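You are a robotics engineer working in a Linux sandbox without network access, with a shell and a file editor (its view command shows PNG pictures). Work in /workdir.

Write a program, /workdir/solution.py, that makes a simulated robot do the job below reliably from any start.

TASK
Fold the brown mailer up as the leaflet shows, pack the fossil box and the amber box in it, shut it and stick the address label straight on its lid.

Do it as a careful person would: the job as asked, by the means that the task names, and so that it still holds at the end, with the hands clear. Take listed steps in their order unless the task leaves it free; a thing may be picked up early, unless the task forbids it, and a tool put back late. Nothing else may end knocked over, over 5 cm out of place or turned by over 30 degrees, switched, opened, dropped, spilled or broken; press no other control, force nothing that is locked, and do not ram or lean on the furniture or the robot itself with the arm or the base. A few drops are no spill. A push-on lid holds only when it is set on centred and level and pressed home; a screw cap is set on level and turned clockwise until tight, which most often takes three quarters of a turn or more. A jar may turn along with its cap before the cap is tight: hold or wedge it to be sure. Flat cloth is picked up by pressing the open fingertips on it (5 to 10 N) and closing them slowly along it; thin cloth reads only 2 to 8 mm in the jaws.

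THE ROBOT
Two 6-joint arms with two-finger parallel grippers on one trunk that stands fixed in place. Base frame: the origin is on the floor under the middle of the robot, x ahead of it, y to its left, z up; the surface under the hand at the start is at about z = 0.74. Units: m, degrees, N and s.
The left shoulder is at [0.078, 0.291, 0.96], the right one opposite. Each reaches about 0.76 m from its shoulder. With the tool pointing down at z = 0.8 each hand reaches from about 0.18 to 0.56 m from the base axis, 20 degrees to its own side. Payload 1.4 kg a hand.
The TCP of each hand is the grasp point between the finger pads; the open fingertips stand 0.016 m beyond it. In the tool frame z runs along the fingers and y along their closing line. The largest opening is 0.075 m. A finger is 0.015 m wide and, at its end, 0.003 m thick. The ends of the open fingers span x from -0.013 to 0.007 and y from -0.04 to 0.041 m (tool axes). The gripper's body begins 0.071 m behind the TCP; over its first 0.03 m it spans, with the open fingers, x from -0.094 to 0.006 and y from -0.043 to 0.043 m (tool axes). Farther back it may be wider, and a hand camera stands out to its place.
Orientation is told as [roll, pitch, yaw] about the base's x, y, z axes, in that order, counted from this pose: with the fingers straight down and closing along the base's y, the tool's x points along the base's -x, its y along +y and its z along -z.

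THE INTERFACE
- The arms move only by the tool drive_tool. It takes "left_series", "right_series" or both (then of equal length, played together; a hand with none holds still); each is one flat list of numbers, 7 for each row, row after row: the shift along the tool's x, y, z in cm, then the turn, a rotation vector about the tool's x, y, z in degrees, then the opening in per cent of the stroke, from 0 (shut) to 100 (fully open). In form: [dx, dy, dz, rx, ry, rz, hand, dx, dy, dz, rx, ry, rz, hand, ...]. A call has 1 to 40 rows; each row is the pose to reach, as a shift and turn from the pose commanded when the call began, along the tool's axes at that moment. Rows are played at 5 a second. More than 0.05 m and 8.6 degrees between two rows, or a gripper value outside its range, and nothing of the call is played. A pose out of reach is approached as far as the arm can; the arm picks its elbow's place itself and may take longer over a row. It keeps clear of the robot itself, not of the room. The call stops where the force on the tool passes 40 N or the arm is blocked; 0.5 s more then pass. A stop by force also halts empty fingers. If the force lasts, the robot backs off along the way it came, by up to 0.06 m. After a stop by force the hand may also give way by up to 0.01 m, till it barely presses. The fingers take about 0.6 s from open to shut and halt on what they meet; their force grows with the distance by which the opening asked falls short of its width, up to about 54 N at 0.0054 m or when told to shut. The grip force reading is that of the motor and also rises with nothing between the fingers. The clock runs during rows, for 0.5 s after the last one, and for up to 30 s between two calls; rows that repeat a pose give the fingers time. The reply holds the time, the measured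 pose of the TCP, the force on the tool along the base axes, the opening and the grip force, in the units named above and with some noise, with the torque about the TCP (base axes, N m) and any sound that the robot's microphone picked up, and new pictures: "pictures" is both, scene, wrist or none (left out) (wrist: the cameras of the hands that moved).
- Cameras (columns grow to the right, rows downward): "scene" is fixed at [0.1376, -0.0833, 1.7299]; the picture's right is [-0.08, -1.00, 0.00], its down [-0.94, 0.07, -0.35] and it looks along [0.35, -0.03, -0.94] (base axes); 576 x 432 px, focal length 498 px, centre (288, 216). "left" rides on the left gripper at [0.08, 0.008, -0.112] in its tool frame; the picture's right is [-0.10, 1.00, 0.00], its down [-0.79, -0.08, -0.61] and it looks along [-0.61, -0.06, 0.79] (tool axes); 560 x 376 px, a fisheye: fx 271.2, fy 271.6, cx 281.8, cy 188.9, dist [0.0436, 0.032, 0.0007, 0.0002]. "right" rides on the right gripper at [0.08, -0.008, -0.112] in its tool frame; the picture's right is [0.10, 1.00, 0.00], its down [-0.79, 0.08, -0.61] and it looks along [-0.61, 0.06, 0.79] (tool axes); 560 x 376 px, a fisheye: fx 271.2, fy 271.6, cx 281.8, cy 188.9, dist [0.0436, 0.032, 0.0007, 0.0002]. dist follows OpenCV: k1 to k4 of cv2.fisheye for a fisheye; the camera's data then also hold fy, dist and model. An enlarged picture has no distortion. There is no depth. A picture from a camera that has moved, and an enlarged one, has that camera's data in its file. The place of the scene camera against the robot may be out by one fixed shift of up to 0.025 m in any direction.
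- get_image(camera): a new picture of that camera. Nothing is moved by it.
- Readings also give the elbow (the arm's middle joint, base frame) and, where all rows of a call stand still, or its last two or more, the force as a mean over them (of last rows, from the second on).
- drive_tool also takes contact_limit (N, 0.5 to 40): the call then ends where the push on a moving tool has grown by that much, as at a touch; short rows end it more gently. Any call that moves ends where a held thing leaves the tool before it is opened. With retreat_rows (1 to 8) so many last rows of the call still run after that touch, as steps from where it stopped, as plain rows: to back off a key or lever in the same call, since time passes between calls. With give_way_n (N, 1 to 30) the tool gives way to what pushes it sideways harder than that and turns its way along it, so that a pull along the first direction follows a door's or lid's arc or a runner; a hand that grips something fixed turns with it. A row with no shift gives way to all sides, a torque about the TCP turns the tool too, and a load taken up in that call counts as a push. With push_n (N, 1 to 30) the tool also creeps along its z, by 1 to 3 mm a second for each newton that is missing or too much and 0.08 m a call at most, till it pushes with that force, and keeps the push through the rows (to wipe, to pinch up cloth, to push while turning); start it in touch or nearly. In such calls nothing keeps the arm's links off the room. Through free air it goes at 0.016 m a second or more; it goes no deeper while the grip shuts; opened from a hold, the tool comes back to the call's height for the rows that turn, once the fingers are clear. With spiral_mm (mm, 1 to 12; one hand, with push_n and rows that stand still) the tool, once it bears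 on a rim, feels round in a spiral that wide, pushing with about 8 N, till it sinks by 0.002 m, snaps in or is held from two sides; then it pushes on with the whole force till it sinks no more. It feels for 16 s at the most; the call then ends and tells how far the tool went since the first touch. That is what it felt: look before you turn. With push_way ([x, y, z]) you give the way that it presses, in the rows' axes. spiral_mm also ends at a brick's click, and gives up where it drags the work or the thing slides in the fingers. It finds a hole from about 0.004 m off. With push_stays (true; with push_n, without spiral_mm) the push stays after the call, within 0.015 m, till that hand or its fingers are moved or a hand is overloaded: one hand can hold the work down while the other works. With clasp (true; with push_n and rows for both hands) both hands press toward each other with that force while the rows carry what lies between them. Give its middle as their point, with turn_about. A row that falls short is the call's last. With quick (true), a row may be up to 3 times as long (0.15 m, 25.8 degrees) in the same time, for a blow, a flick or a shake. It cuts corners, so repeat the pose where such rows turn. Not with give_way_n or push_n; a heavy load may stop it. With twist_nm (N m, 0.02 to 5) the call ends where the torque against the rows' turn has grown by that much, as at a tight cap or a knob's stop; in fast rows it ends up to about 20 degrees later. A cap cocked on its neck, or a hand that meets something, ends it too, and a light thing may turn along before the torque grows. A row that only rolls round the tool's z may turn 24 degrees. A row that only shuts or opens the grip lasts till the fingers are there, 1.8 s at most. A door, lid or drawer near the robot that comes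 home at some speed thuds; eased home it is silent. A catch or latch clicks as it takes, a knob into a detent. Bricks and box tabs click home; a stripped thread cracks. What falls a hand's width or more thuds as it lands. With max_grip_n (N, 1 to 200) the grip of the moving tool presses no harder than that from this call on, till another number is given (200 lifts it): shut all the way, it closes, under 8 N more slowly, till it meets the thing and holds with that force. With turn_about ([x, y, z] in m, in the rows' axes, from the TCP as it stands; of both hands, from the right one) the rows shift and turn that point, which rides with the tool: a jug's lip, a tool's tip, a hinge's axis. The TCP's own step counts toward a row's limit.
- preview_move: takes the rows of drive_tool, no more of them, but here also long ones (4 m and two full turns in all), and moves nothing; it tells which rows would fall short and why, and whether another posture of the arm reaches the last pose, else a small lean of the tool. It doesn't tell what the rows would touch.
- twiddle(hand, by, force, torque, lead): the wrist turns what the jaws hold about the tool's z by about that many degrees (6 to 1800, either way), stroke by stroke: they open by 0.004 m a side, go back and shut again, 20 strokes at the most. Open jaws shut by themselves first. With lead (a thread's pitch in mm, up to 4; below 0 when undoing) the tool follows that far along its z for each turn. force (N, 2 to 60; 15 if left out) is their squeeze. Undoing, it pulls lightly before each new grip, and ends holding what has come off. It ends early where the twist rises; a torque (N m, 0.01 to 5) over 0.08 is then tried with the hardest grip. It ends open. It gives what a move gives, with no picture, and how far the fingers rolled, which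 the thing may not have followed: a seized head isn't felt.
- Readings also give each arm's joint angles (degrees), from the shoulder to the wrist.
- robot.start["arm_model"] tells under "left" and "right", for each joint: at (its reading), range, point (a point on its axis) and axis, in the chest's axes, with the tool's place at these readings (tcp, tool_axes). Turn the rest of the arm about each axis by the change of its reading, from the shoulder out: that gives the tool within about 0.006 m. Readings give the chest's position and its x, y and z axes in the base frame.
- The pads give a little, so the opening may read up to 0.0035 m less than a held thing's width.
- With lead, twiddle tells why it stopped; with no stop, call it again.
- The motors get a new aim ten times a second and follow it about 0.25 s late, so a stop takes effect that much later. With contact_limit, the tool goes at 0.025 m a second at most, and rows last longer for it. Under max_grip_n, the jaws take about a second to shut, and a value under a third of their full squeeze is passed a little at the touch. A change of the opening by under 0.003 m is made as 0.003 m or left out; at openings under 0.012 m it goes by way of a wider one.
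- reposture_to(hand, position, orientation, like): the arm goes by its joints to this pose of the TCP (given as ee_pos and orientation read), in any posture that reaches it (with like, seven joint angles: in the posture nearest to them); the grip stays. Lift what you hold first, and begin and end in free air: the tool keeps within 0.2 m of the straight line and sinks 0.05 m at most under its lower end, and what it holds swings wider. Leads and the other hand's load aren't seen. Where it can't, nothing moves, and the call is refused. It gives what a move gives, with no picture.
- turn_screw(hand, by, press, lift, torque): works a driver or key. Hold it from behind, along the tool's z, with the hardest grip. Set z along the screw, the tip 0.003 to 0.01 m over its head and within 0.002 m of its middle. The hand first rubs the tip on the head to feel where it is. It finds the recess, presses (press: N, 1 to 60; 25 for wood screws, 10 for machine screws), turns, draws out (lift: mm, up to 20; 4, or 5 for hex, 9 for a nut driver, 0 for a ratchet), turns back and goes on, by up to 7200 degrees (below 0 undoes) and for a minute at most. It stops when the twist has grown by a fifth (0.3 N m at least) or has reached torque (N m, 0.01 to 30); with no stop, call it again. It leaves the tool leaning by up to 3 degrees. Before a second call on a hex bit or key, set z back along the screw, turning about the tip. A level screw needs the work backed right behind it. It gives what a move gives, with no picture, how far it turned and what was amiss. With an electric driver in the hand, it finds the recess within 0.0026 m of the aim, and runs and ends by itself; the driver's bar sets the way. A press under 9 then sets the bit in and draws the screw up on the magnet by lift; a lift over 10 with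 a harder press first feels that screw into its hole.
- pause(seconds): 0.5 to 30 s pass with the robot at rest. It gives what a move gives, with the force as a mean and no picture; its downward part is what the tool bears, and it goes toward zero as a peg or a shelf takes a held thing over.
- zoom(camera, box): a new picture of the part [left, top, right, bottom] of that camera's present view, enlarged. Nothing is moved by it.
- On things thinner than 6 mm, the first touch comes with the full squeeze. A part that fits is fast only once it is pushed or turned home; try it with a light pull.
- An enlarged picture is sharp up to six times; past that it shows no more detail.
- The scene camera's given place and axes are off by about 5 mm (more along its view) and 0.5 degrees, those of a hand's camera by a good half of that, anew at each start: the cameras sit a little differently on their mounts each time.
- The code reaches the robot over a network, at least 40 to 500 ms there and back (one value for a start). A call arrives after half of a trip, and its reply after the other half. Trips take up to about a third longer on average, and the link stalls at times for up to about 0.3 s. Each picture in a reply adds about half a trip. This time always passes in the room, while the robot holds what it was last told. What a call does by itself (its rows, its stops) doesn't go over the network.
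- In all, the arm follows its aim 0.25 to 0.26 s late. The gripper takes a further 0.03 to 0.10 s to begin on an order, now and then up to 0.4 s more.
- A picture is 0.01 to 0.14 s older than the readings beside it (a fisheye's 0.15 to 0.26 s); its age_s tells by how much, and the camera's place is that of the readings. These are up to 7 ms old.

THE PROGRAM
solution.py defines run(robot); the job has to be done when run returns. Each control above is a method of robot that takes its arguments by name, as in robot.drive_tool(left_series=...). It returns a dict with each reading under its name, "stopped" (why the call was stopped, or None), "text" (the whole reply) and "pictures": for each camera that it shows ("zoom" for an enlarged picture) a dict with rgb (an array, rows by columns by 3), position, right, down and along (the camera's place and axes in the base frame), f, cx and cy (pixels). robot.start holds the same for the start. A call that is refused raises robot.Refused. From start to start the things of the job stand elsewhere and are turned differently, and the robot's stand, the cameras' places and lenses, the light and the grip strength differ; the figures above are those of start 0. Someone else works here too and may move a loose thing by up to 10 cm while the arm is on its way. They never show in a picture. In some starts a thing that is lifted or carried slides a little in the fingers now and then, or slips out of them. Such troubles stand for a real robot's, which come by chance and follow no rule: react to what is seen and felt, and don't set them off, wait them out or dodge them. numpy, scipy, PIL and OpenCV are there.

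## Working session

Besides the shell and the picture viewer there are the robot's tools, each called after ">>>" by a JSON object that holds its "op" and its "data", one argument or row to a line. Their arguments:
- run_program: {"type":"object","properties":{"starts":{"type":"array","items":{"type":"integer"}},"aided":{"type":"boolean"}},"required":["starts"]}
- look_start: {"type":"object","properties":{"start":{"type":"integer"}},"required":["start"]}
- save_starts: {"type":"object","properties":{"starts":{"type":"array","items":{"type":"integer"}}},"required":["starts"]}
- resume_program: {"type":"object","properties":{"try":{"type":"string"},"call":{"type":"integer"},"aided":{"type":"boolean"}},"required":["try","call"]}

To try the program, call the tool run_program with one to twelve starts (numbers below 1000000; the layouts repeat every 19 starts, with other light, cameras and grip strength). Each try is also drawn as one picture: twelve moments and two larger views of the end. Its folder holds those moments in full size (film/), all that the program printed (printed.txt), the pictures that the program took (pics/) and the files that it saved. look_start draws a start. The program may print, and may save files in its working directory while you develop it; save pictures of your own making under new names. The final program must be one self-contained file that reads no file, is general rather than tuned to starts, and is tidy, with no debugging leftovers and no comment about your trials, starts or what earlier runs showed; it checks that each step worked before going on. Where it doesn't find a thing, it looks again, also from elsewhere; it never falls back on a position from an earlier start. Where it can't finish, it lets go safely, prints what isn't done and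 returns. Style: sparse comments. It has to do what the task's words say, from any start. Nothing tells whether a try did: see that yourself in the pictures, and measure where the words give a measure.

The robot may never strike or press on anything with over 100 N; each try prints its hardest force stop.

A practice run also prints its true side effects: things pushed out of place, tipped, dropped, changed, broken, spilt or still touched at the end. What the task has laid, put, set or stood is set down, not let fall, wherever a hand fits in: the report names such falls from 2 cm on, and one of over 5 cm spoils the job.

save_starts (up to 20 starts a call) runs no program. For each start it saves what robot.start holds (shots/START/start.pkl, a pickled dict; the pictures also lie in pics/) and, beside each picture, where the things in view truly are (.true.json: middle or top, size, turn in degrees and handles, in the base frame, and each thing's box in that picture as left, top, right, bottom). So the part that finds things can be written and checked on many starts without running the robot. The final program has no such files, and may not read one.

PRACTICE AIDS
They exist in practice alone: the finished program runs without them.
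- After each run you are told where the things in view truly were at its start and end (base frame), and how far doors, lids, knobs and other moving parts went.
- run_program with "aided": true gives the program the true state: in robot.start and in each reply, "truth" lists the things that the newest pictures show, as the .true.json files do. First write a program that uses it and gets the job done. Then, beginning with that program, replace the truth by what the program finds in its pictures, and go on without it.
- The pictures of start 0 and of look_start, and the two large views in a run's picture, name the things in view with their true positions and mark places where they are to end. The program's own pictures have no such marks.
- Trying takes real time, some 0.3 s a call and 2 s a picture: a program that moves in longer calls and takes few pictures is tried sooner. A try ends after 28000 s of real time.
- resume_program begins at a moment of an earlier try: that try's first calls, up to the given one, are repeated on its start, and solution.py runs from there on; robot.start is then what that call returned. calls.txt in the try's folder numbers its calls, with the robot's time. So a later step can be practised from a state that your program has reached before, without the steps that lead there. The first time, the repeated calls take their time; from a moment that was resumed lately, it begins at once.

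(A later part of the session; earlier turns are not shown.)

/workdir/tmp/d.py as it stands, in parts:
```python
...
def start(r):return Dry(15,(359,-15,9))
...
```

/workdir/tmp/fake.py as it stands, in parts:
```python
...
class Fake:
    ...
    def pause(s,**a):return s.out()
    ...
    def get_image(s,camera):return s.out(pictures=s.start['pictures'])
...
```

View /workdir/tmp/a.png

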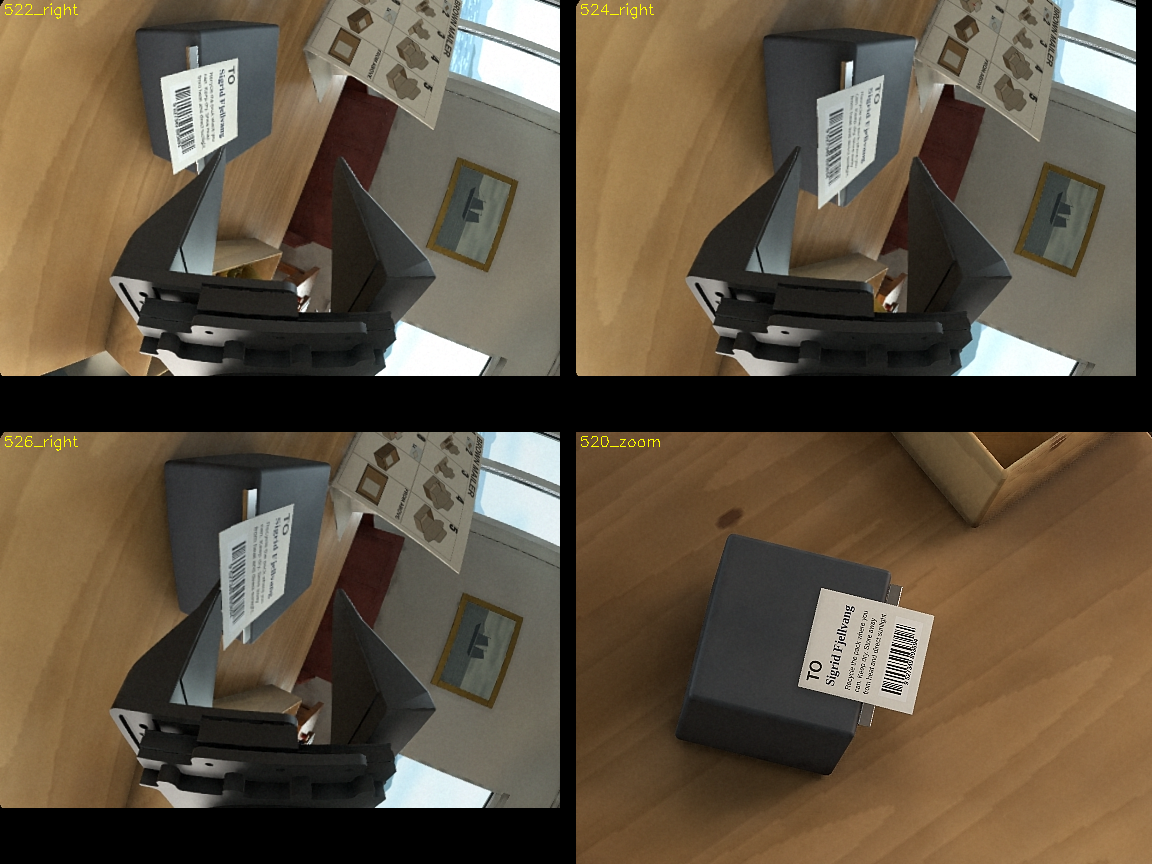

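```bash
cd /workdir && cat > solution.py <<'E'
def run(robot):
    print(robot.start['text'])
    print({k:v for k,v in robot.start.items() if k not in('text','pictures','arm_model')})
    robot.get_image(camera='right');robot.get_image(camera='scene')
    print(robot.pause(seconds=.5)['text'])
E
cat dev.py | head -70; cat mk.py
```

```text
# development harness (not part of the final program)
import pickle,base64,traceback,sys,time
np.set_printoptions(precision=1,suppress=True,linewidth=200)
TRUE_NAMES={'front wall':'front','back wall':'back','lid':'lid','tuck flap':'tuck',**{f'{a} {b}':c+a[0].upper() for a in('left','right') for b,c in(('front ear','earF'),('back ear','earB'),('lid wing','wing'),('outer wall','outer'),('wall top','top'),('inner wall','inner'))}}
class Dev:log=open('log.txt','w');now={};stage=0;seen={};R=[0,0];pics=();n=0;clock=0;until=None;split=False;ck=None
def LOG(*a):print(*a,file=Dev.log,flush=True)
class Counted:
    def __init__(s,r): s.r_=r;s.start=r.start;s.Refused=r.Refused
    def __getattr__(s,k):
        def f(**a):
            if Dev.n>=Dev.stop:Dev.stop=9999;raise KeyError('stop')
            try:out=getattr(s.r_,k)(**a)
            except s.Refused as e:LOG('   REFUSED',str(e)[:200]);raise
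            Dev.n+=1;Dev.clock=out.get('clock',Dev.clock);t=out.get('truth')
            if t and out.get('pictures'):
                Dev.now={x['name']:x for x in(t['things'] if isinstance(t,dict) else t)}
                for name,x in Dev.now.items():
                    if 'centre' in x and 'mailer' not in name and Dev.stage<(9 if name==LABEL else 6):
                        c=np.array(x['centre'])*1000;old=Dev.seen.setdefault(name,c)
                        if norm(c-old)>3:LOG('*',Dev.n,'MOVED',name,(c-old).round());Dev.seen[name]=c
            if 'left_force' in out:Dev.R=[round(norm(out[k+'_force'])) for k in('left','right')]
            ex=[l for l in out['text'].split('\n') if k=='drive_tool' and not l.startswith(('left_','right_','clock','chest','left joints','right joints','truth','stops so far'))]
            if ex:LOG('   TEXT',str(ex)[:230])
            return out
        return f
def truths():return {TRUE_NAMES[k[13:]]:x['now'] for k,x in Dev.now.items() if k[13:] in TRUE_NAMES and 'now' in x}
def caller():
    f=sys._getframe(2);o=[]
    while f and len(o)<2:
        n=f.f_code.co_name
        if n not in('go','move','swing','go','<lambda>','sight','look','survey','attempt','_attempt','<dictcomp>'):o.append(n)
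        f=f.f_back
    return '<'.join(o)
def angles(b,all=True):
    t=truths();return ' '.join(f"{k}={a:.0f}"+(f'({t[k]:.0f})' if k in t else '') for k,a in b.ang.items() if max(abs(a),abs(t.get(k,0)))>3 and(k not in b.fixed or abs(a-t.get(k,a))>3))
_ci=Cam.__init__
def _init(s,c):_ci(s,c);s.raw=c
Cam.__init__=_init
_go,_fit,_fm,_ft,_attempt,_best=Rig.go,Rig.fit,fit_mailer,fit_thing,attempt,best_place
def go(s,paths,**k):
    who=caller();pic=any(re.search(p,who) for p in Dev.pics) and not who.startswith('aside')
    if pic and Dev.split and len(paths)==1 and len(listed(*paths.values()))>3 and not sys._getframe(1).f_code.co_name=='swing':
        for w in listed(*paths.values()):go(s,{h:w for h in paths},**k)
        return
    _go(s,paths,**k,**({'pictures':'both'} if pic else{}))
    for h in paths if not who.startswith('aside') else():
        w=s.now(h);LOG('  ',Dev.n,who,HAND[h][0],w.p.round(),'err',s.tip(h)-w.p,'F',s.force(h),'w',round(s.A[h].w,1),*(['R',*Dev.R] if max(Dev.R)>26 else[]),*([f'{k}={v:.0f}' for k,v in truths().items() if abs(v)>3 and k not in s.fixed] if pic else[]))
def dumped(f):
    def g(cam,C0,y0,S,*name):
        out=f(cam,C0,y0,S,*name);Dev.hits=out[2:];pickle.dump((cam.raw,C0,y0,S,out[0],name[0] if name else truths()),open(f'fit_{Dev.n:03d}.pkl','wb'));return out
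    return g
def fit(s,cam,C,J,loose,thing):
    h=LEFT if J[:,9:39].any() else RIGHT if J[:,39:69].any() else 0;old=s.tip(h) if h else 0;share=_fit(s,cam,C,J,loose,thing);m=Dev.now.get(thing or 'brown mailer');k=THING if thing else 0
    est=np.r_[s.x[k:k+2],np.degrees(s.x[k+2])];err=m and est-[*np.array(m['centre'][:2])*1000,m['yaw']+90]
    LOG(' L',Dev.n,HAND.get(h,'scene'),'FAILED'*(not share),'%d/%.2f'%Dev.hits,thing or '',est.round(),'err',err if m else '-',*(['tip',s.tip(h)-old] if h else[]),'' if thing else angles(s));return share
def attempt(b,what,step,done=lambda:True,tries=3):
    def loud():
        save(b)
        try:step()
        except Trouble as t:LOG('* TROUBLE',Dev.n,what,':',t,[f.name for f in traceback.extract_tb(t.__traceback__)][1:-1]);raise
    def said():
        ok=done();LOG('*',Dev.n,what,'ok' if ok else 'NOT OK',np.r_[b.x[:2],np.degrees(b.x[2])].round(),angles(b));return ok
    return _attempt(b,what,loud,said,tries)
def best_place(b,steps,later=()):
    t=time.time();w,p=_best(b,steps,later);LOG(' plan',getattr(steps[0],'func',steps[0]).__name__,getattr(steps[0],'keywords',''),b.x[:3]*[1,1,57.3],round(w),(p*[1,1,57.3]).round(),comfort(b,steps,np.array([b.x[:3],p])),round(time.time()-t,1));return w,p
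Rig.go,Rig.fit,fit_mailer,fit_thing=go,fit,dumped(_fm),dumped(_ft)
def save(b):
    d={n:v for n,v in vars(b).items() if n not in('r','A','eye')};d['put_back']=b.put_back and vars(b.put_back);d['parked']={h:vars(w) for h,w in b.parked.items()};d['A']={h:{n:vars(v) if n in('goal','K') else v for n,v in vars(a).items()} for h,a in b.A.items()}
    d['eye']={n:v for n,v in vars(b.eye).items() if n not in('rgb','feat','raw')};d['at']=Dev.clock,Dev.n;pickle.dump(d,open(f'at_{Dev.n}.pkl','wb'))
def rest(b,first=0,until=None):
# mk.py [-p regex] [-s] [-x extra.py] [-n stopcall] 'code' | 'RUN:call:code' ...
import sys,base64,pickle,re
a=sys.argv[1:];pics=[];split=0;extra='';stop=9999;jobs=[]
while a:
    x=a.pop(0)
    if x=='-p':pics.append(a.pop(0))
    elif x=='-s':split=1
    elif x=='-n':stop=int(a.pop(0))
    elif x=='-x':extra=open(a.pop(0)).read()
    elif re.match(r'\d+_\w+:\d+:',x):
        d,n,code=x.split(':',2);d=d.replace('_','_start') if re.fullmatch(r'\d+_\d+',d) else d;raw=open(f'runs/{d}/at_{n}.pkl','rb').read()
        jobs.append((pickle.loads(raw)['at'][0],base64.b64encode(raw).decode(),code));print(d,n)
    else:jobs.append((0,None,x))
open('solution.py','w').write(''.join(open(f).read() for f in('vis.py','core.py','job.py','dev.py'))+extra+f'\nDev.pics={pics};Dev.split={split};Dev.stop={stop};Dev.jobs={jobs}\n')
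compile(open('solution.py').read(),'s','exec')
```

>>> {"op": "resume_program", "data": {
  "try": "105_start2023",
  "call": 471,
  "aided": true
}}

```text
start 2023: the program ran to its end; ended at 1414 s after 3 calls; force stops 1, the hardest at 50175 N; side effects: swap label feed on the floor; picture: runs/106_start2023/film.png
truly, at the start (base frame, m): brown mailer middle [0.462, 0.128, 0.741], turned -85.0 degrees; fossil box middle [0.604, 0.326, 0.753], turned -169.0 degrees; brown mailer inside top [0.466, 0.129, 0.743], turned -85.0 degrees; amber box middle [0.586, 0.42, 0.753], turned -169.0 degrees; address label middle [0.502, -0.253, 0.815], turned -50.0 degrees; brown mailer right front ear middle [0.388, 0.016, 0.741], turned to -0.0 degrees (shut 90.0, open 0.0); brown mailer front wall middle [0.379, 0.122, 0.741], turned to 0.0 degrees (shut 90.0, open 0.0); brown mailer right wall top middle [0.474, -0.019, 0.741], turned to 0.0 degrees (shut 90.0, open 0.0); brown mailer right inner wall middle [0.476, -0.052, 0.741], turned to 0.0 degrees (shut 90.0, open 0.0); brown mailer right outer wall middle [0.471, 0.013, 0.741], turned to -0.0 degrees (shut 90.0, open 0.0); brown mailer left inner wall middle [0.447, 0.308, 0.741], turned to 0.0 degrees (shut 90.0, open 0.0); label feeder middle [0.537, -0.224, 0.777], turned -50.0 degrees; brown mailer right back ear middle [0.552, 0.029, 0.741], turned to 0.0 degrees (shut 90.0, open 0.0); brown mailer left front ear middle [0.371, 0.228, 0.741], turned to -0.0 degrees (shut 90.0, open 0.0); brown mailer left wall top middle [0.45, 0.276, 0.741], turned to 0.0 degrees (shut 90.0, open 0.0); brown mailer back wall middle [0.545, 0.135, 0.741], turned to -0.0 degrees (shut 90.0,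 open 0.0)
truly, at the end (base frame, m): brown mailer middle [0.427, 0.05, 0.741], turned -60.0 degrees; brown mailer inside top [0.43, 0.052, 0.743], turned -60.0 degrees; amber box middle [0.415, 0.079, 0.751], turned -150.0 degrees; address label middle [0.877, -0.146, 1.19], turned -90.0 degrees; brown mailer right front ear middle [0.441, -0.036, 0.77], turned to 89.8 degrees (shut 90.0, open 0.0); brown mailer right wall top middle [0.468, -0.021, 0.801], turned to 81.5 degrees (shut 90.0, open 0.0); brown mailer right outer wall middle [0.469, -0.024, 0.771], turned to 89.6 degrees (shut 90.0, open 0.0); brown mailer right inner wall middle [0.466, -0.018, 0.773], turned to 97.7 degrees (shut 90.0, open 0.0); brown mailer right lid wing middle [0.463, -0.012, 0.777], turned to 94.6 degrees (shut 90.0, open 0.0); brown mailer right back ear middle [0.493, -0.006, 0.769], turned to 90.0 degrees (shut 90.0, open 0.0); yellow t-shirt middle [0.706, -0.475, 0.785], its own corners (two of the hem, then the upper outer ends) [[0.704, -0.538, 0.747], [0.701, -0.486, 0.746], [0.802, -0.419, 0.746], [0.623, -0.524, 0.746]], the middle of its top edge [0.73, -0.422, 0.761], 16% lying open; brown mailer front wall middle [0.38, 0.024, 0.771], turned to 89.3 degrees (shut 90.0, open 0.0); brown mailer tuck flap middle [0.382, 0.025, 0.77], turned to 88.4 degrees (shut 90.0, open 0.0); washing trug middle [0.71, -0.477, 0.775], turned -90.0 degrees; brown mailer lid middle [0.427, 0.051, 0.798], turned to 91.2 degrees (shut 90.0, open 0.0); brown mailer back wall middle [0.473, 0.077, 0.771], turned to 91.1 degrees (shut 90.0, open 0.0)
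truly, parts that move: brown mailer right front ear turns from 90 (shut) to 0 (open) degrees: -0 at the start, -1.4 to 153.5 on the way, 89.8 at the end; brown mailer front wall turns from 90 (shut) to 0 (open) degrees: 0 at the start, 0 to 95.8 on the way, 89.3 at the end; brown mailer right wall top turns from 90 (shut) to 0 (open) degrees: 0 at the start, 0 to 98.9 on the way, 81.5 at the end; brown mailer right inner wall turns from 90 (shut) to 0 (open) degrees: 0 at the start, -3.2 to 108.8 on the way, 97.7 at the end; brown mailer right outer wall turns from 90 (shut) to 0 (open) degrees: -0 at the start, -0 to 90.5 on the way, 89.6 at the end; brown mailer left inner wall turns from 90 (shut) to 0 (open) degrees: 0 at the start, -2.7 to 113.7 on the way, 98.6 at the end; brown mailer right back ear turns from 90 (shut) to 0 (open) degrees: 0 at the start, -27.8 to 158.1 on the way, 90 at the end; brown mailer left front ear turns from 90 (shut) to 0 (open) degrees: -0 at the start, -0 to 147 on the way, 89.5 at the end
90.0, 0.0]}, {'name': 'brown mailer right wall top', 'centre': [0.468, -0.021, 0.801], 'moves': 'turns', 'axis': [-0.87, -0.49, 0.0], 'pivot': [0.469, -0.025, 0.801], 'now': 81.5, 'shut_open': [90.0, 0.0]}, {'name': 'brown mailer right outer wall', 'centre': [0.469, -0.024, 0.771], 'moves': 'turns', 'axis': [-0.87, -0.49, 0.0], 'pivot': [0.469, -0.024, 0.741], 'now': 89.6, 'shut_open': [90.0, 0.0]}, {'name': 'brown mailer right inner wall', 'centre': [0.466, -0.018, 0.773], 'handles': [[0.466, -0.018, 0.751]], 'moves': 'turns', 'axis': [-0.87, -0.49, 0.0], 'pivot': [0.466, -0.019, 0.802], 'now': 97.7, 'shut_open': [90.0, 0.0]}, {'name': 'brown mailer right lid wing', 'centre': [0.463, -0.012, 0.777], 'handles': [[0.454, -0.016, 0.756]], 'moves': 'turns',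 'axis': [0.87, 0.49, 0.04], 'pivot': [0.465, -0.013, 0.798], 'now': 94.6, 'shut_open': [90.0, 0.0]}, {'name': 'brown mailer right back ear', 'centre': [0.493, -0.006, 0.769], 'handles': [[0.478, -0.015, 0.765]], 'moves': 'turns', 'axis': [0.02, 0.01, -1.0], 'pivot': [0.514, 0.005, 0.772], 'now': 90.0, 'shut_open': [90.0, 0.0]}, {'name': 'brown mailer front wall', 'centre': [0.38, 0.024, 0.771], 'moves': 'turns', 'axis': [-0.49, 0.87, 0.0], 'pivot': [0.38, 0.024, 0.741], 'now': 89.3, 'shut_open': [90.0, 0.0]}, {'name': 'brown mailer tuck flap', 'centre': [0.382, 0.025, 0.77], 'handles': [[0.382, 0.025, 0.752]], 'moves': 'turns', 'axis': [0.49, -0.87, 0.0], 'pivot': [0.382, 0.025, 0.796], 'now': 88.4, 'shut_open': [90.0, 0.0]}, {'name': 'brown mailer lid', 'centre': [0.427, 0.051, 0.798], 'moves': 'turns', 'axis': [0.49, -0.87, 0.0], 'pivot': [0.473, 0.077, 0.8], 'now': 91.2, 'shut_open': [90.0, 0.0]}]}
clock: 1413.7
left_ee_pos: [0.1711, 0.5827, 0.9789]
left_orientation: [3.9, -19.0, 33.8]
left_force: [0.2, -1.4, 0.2]
left_mean force: [-0.26, -0.07, 0.11]
left_moment: [-0.01, 0.03, 0.0]
left_gripper_width: 0.0399
left_gripper_force: 0.0
left_joint angles: [-68.1, -1.7, 0.0, 106.3, 57.4, 82.7, -32.5]
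left_elbow: [0.0641, 0.3111, 1.224]
right_ee_pos: [0.4821, -0.2663, 0.8638]
right_orientation: [-14.4, -24.5, -24.5]
right_force: [-0.4, -0.1, -0.1]
right_mean force: [-0.84, -0.29, -0.4]
right_moment: [0.01, 0.0, -0.01]
right_gripper_width: 0.0
right_gripper_force: 43.5
right_joint angles: [11.2, 34.1, 0.0, 87.6, 46.7, 115.9, 36.1]
right_elbow: [0.2249, -0.2671, 1.179]
chest position: [0.0001, -0.0002, 0.96]
chest axes: [[1.0, 0.0, 0.0], [0.0, 1.0, 0.0], [0.0, 0.0, 1.0]]
stops so far: 1, the hardest at 50175 N
```

```bash
cd /workdir && head -24 runs/106_start2023/printed.txt | cut -c1-400; ls runs/106_start2023/pics runs/106_start2023/film; sed -n '70,100p' dev.py
```

```text
clock: 1411.4
left_ee_pos: [0.1926, 0.5684, 0.9693]
left_orientation: [2.3, -16.9, 30.9]
left_force: [3.2, -0.3, -0.6]
left_moment: [0.2, 0.14, -0.05]
left_gripper_width: 0.0399
left_gripper_force: 0.1
left_joint angles: [-63.2, -0.3, 0.0, 106.7, 58.0, 83.0, -31.1]
left_elbow: [0.068, 0.3171, 1.2238]
right_ee_pos: [0.4486, -0.3514, 0.8571]
right_orientation: [-27.7, -21.1, -19.9]
right_force: [-1.2, 1.9, -29.4]
right_moment: [-0.08, 0.38, 1.02]
right_gripper_width: 0.024
right_gripper_force: 0.0
right_joint angles: [3.6, 32.8, 0.0, 93.9, 46.0, 123.6, 26.5]
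right_elbow: [0.223, -0.29, 1.182]
right joints allow a turn about the tool's z of: [0.0, 0.0]
the right forearm leant on something, up to 89 N
chest position: [0.0008, -0.0011, 0.9601]
chest axes: [[1.0, 0.0001, -0.0008], [-0.0001, 1.0, 0.0014], [0.0008, -0.0014, 1.0]]
heard: thud, thud
stops so far: 1, the hardest at 50175 N
stopped in row 13 (right hand): the force on the tool passed its limit at 50175 N (the readings are from after the stop); the commanded pose is now the measured one
runs/106_start2023/film:
00_0s.png
01_49s.png
02_96s.png
03_154s.png
04_226s.png
05_319s.png
06_487s.png
07_690s.png
08_913s.png
09_1130s.png
10_1325s.png
11_1414s.png

runs/106_start2023/pics:
530_right.json
530_right.png
531_scene.json
531_scene.png
def rest(b,first=0,until=None):
    for k in range(first,until or len(STAGES)):Dev.stage=k;save(b);LOG('* STAGE',k,'call',Dev.n,'t',Dev.clock,STAGES[k][0]);STAGES[k][1](b)
    save(b)
def restore(robot,d):
    mk=lambda c,v:(lambda o:(vars(o).update(v),o)[1])(c.__new__(c));b=mk(Rig,{'carrying':set(),**d});b.put_back=d.get('put_back') and mk(P,d['put_back']);b.parked={h:mk(P,w) for h,w in d['parked'].items()};b.r=robot;b.eye=mk(Cam,d['eye']);b.eye.rgb=np.zeros((432,576,3));b.A={h:mk(Arm,v) for h,v in d['A'].items()}
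    for h,k in ARM.items():a=b.A[h];a.K=mk(Kin,a.K);a.goal=mk(P,a.goal);a.x=b.x[k:k+30]
    return b
def run(robot):
    robot=Counted(robot)
    try:
        clock,ck,code=min(Dev.jobs,key=lambda j:abs(j[0]-robot.start['clock']))
        if ck:b=restore(robot,pickle.loads(base64.b64decode(ck)));Dev.clock,Dev.n=b.at
        else:b=Rig(robot)
        exec(code,{**globals(),'b':b});save(b);LOG('* ALL DONE',Dev.n,Dev.clock)
    except Exception as e:LOG('* END',Dev.n,repr(e)[:200],[(f.name,f.lineno) for f in traceback.extract_tb(e.__traceback__)][-4:])
    robot.get_image(camera='scene');LOG('* truth',' '.join(f'{k}={v:.0f}' for k,v in truths().items() if abs(v)>3))
```

```bash
cd /workdir && python3 mk.py 'rest(b)' && grep -n "LABEL" vis.py | cut -c1-420; grep -n "^def sight" -A8 job.py | cut -c1-300; grep -n "^def find(" -A16 job.py | cut -c1-300
```

```text
18:FOSSIL,AMBER,LABEL='fossil box','amber box','address label'
19:SIZE={FOSSIL:(70,50,17),AMBER:(66,46,17),LABEL:(75,70,0)};FOOT={FOSSIL:745,AMBER:745,LABEL:815}
296:    top,seen=top_view(cam,C,TABLE);grey=abs(likeness(top,LABEL,wood(top[seen])))**.3*seen
304:    top,seen=top_view(cam,C,lid[2,3]);image=likeness(top,LABEL,wood(top[seen]))*seen;yaw=np.degrees(np.arctan2(lid[1,0],lid[0,0]))
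305:    mask=paint([rectangle(*SIZE[LABEL][:2])],yaw,30)
311:    if name!=LABEL:return best_match(box,range(-90,90,5),allowed)
312:    score,*near,_=best_match(box,range(-45,45,9),allowed);eye=C[:3,3]-[*near,FOOT[LABEL]]
314:        e=eye@Rz(yaw);corners=np.array([(*p,z) for p in rectangle(120,118,45) for z in(0,TABLE-FOOT[LABEL])])
7:def sight(b,h,thing=None):
8-    """Sees the mailer or a thing with a hand's camera before going on."""
9-    if not any(b.look(h,thing) for _ in range(2)):raise Trouble(f'the {thing or "mailer"} is not where it was')
10-def find_mailer(b):
11-    """Looks for the mailer where it was, then all around, and keeps what fits the picture better."""
12-    b.doubt(5);share=b.survey()
13-    if share>.5:return share
14-    kept=b.x.copy(),b.P.copy();_,x,y,yaw=spot_mailer(b.picture('scene'),b.scene(),b.ang,b.x[:2]);b.assume(0,[x,y,rad(yaw)],[7,7,.07]);afresh=b.survey()
15-    if afresh<share+.05:b.x[:],b.P=kept
29:def find(b,thing):
30-    """Looks for a thing with the scene camera, and failing that with the nearer hand's."""
31-    h=RIGHT if thing==LABEL else LEFT;b.aside();allowed=(abs(GRID-(460,h*215))<(260,325)).all(-1)&(norm(GRID-b.x[:2],axis=-1)>120*(thing==LABEL))
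32-    def spotted(cam,C):
33-        score,x,y,yaw=spot_thing(cam,C,thing,allowed);b.expect_thing(x,y,rad(yaw),FOOT[thing]);return score>(.42 if thing==AMBER else .3)
34-    def from_above(view):
35-        with suppress(Trouble):return spotted(*look_out(b,h,*view)) and b.look(h,thing)>enough
36-    views=(340,300,8),(450,300,15),(b.x[0]+10,h*b.x[1],8);enough=.6 if thing==LABEL else .4
37-    found=(spotted(b.picture('scene'),b.scene()) and b.survey(thing)>enough) or any(map(from_above,views))
38-    b.aside()
39-    if not found:raise Trouble(f'the {thing} is not to be seen')
40-    b.places[thing]=b.place(thing)
41-def withdraw(b,h):
42-    w=b.now(h).slack()
43-    if h==LEFT and b.A[h].w<38:b.carrying.discard(h)
44-    if h not in b.carrying:w=w.but(g=np.clip(b.A[h].w+22*(w.g<25),25,75))
45-    if norm(w.p)<300 or w.p[2]<90:
```

>>> {"op": "run_program", "data": {
  "starts": [2023],
  "aided": true
}}

```text
start 2023: the program ran to its end; ended at 924 s after 317 calls; force stops 0; side effects: swap box front is still touched; picture: runs/107_start2023/film.png
truly, at the start (base frame, m): brown mailer middle [0.462, 0.128, 0.741], turned -85.0 degrees; fossil box middle [0.604, 0.326, 0.753], turned -169.0 degrees; brown mailer inside top [0.466, 0.129, 0.743], turned -85.0 degrees; amber box middle [0.586, 0.42, 0.753], turned -169.0 degrees; address label middle [0.502, -0.253, 0.815], turned -50.0 degrees; brown mailer right front ear middle [0.388, 0.016, 0.741], turned to -0.0 degrees (shut 90.0, open 0.0); brown mailer front wall middle [0.379, 0.122, 0.741], turned to 0.0 degrees (shut 90.0, open 0.0); brown mailer right wall top middle [0.474, -0.019, 0.741], turned to 0.0 degrees (shut 90.0, open 0.0); brown mailer right inner wall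 middle [0.476, -0.052, 0.741], turned to 0.0 degrees (shut 90.0, open 0.0); brown mailer right outer wall middle [0.471, 0.013, 0.741], turned to -0.0 degrees (shut 90.0, open 0.0); brown mailer left inner wall middle [0.447, 0.308, 0.741], turned to 0.0 degrees (shut 90.0, open 0.0); label feeder middle [0.537, -0.224, 0.777], turned -50.0 degrees; brown mailer right back ear middle [0.552, 0.029, 0.741], turned to 0.0 degrees (shut 90.0, open 0.0); brown mailer left front ear middle [0.371, 0.228, 0.741], turned to -0.0 degrees (shut 90.0, open 0.0); brown mailer left wall top middle [0.45, 0.276, 0.741], turned to 0.0 degrees (shut 90.0, open 0.0); brown mailer back wall middle [0.545, 0.135, 0.741], turned to -0.0 degrees (shut 90.0, open 0.0)
truly, at the end (base frame, m): brown mailer middle [0.454, 0.122, 0.742], turned -104.0 degrees; fossil box middle [0.611, 0.326, 0.753], turned -167.0 degrees; brown mailer inside top [0.458, 0.121, 0.743], turned -104.0 degrees; amber box middle [0.59, 0.42, 0.753], turned -167.0 degrees; address label middle [0.502, -0.253, 0.815], turned -50.0 degrees; brown mailer left front ear middle [0.427, 0.238, 0.77], turned to 0.2 degrees (shut 90.0, open 0.0); brown mailer front wall middle [0.401, 0.136, 0.771], turned to 88.8 degrees (shut 90.0, open 0.0); brown mailer left outer wall middle [0.482, 0.234, 0.742], turned to 0.5 degrees (shut 90.0, open 0.0); brown mailer left wall top middle [0.49, 0.266, 0.742], turned to 0.3 degrees (shut 90.0, open 0.0); brown mailer left inner wall middle [0.498, 0.297, 0.743], turned to 0.1 degrees (shut 90.0, open 0.0); brown mailer back wall middle [0.51, 0.108, 0.771], turned to 81.6 degrees (shut 90.0, open 0.0); brown mailer left back ear middle [0.55, 0.201, 0.767], turned to -42.2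 degrees (shut 90.0, open 0.0); brown mailer right front ear middle [0.403, 0.048, 0.77], turned to 85.4 degrees (shut 90.0, open 0.0); brown mailer left lid wing middle [0.546, 0.198, 0.852], turned to -1.1 degrees (shut 90.0, open 0.0); brown mailer lid middle [0.522, 0.105, 0.852], turned to -0.0 degrees (shut 90.0, open 0.0); brown mailer right outer wall middle [0.428, 0.021, 0.764], turned to 50.5 degrees (shut 90.0, open 0.0)
truly, parts that move: brown mailer right front ear turns from 90 (shut) to 0 (open) degrees: -0 at the start, -1.4 to 140.3 on the way, 85.4 at the end; brown mailer front wall turns from 90 (shut) to 0 (open) degrees: 0 at the start, 0 to 92.9 on the way, 88.8 at the end; brown mailer right wall top turns from 90 (shut) to 0 (open) degrees: 0 at the start, -21.1 to 56.2 on the way, 4.9 at the end; brown mailer right inner wall turns from 90 (shut) to 0 (open) degrees: 0 at the start, -5.1 to 14.9 on the way, 1 at the end; brown mailer right outer wall turns from 90 (shut) to 0 (open) degrees: -0 at the start, -0 to 90.6 on the way, 50.5 at the end; brown mailer left inner wall turns from 90 (shut) to 0 (open) degrees: 0 at the start, 0 to 0.2 on the way, 0.1 at the end; brown mailer right back ear turns from 90 (shut) to 0 (open) degrees: 0 at the start, -75.2 to 0.5 on the way, -46.6 at the end; brown mailer left front ear turns from 90 (shut) to 0 (open) degrees: -0 at the start, -0 to 0.2 on the way, 0.2 at the end
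moving the mailer: something is in the way of the left hand
rolling the right side wall: the inner wall does not turn in
rolling the right side wall: the inner wall does not turn in
rolling the right side wall: a hand could not get to its pose
rolling the right side wall: the inner wall does not turn in
```

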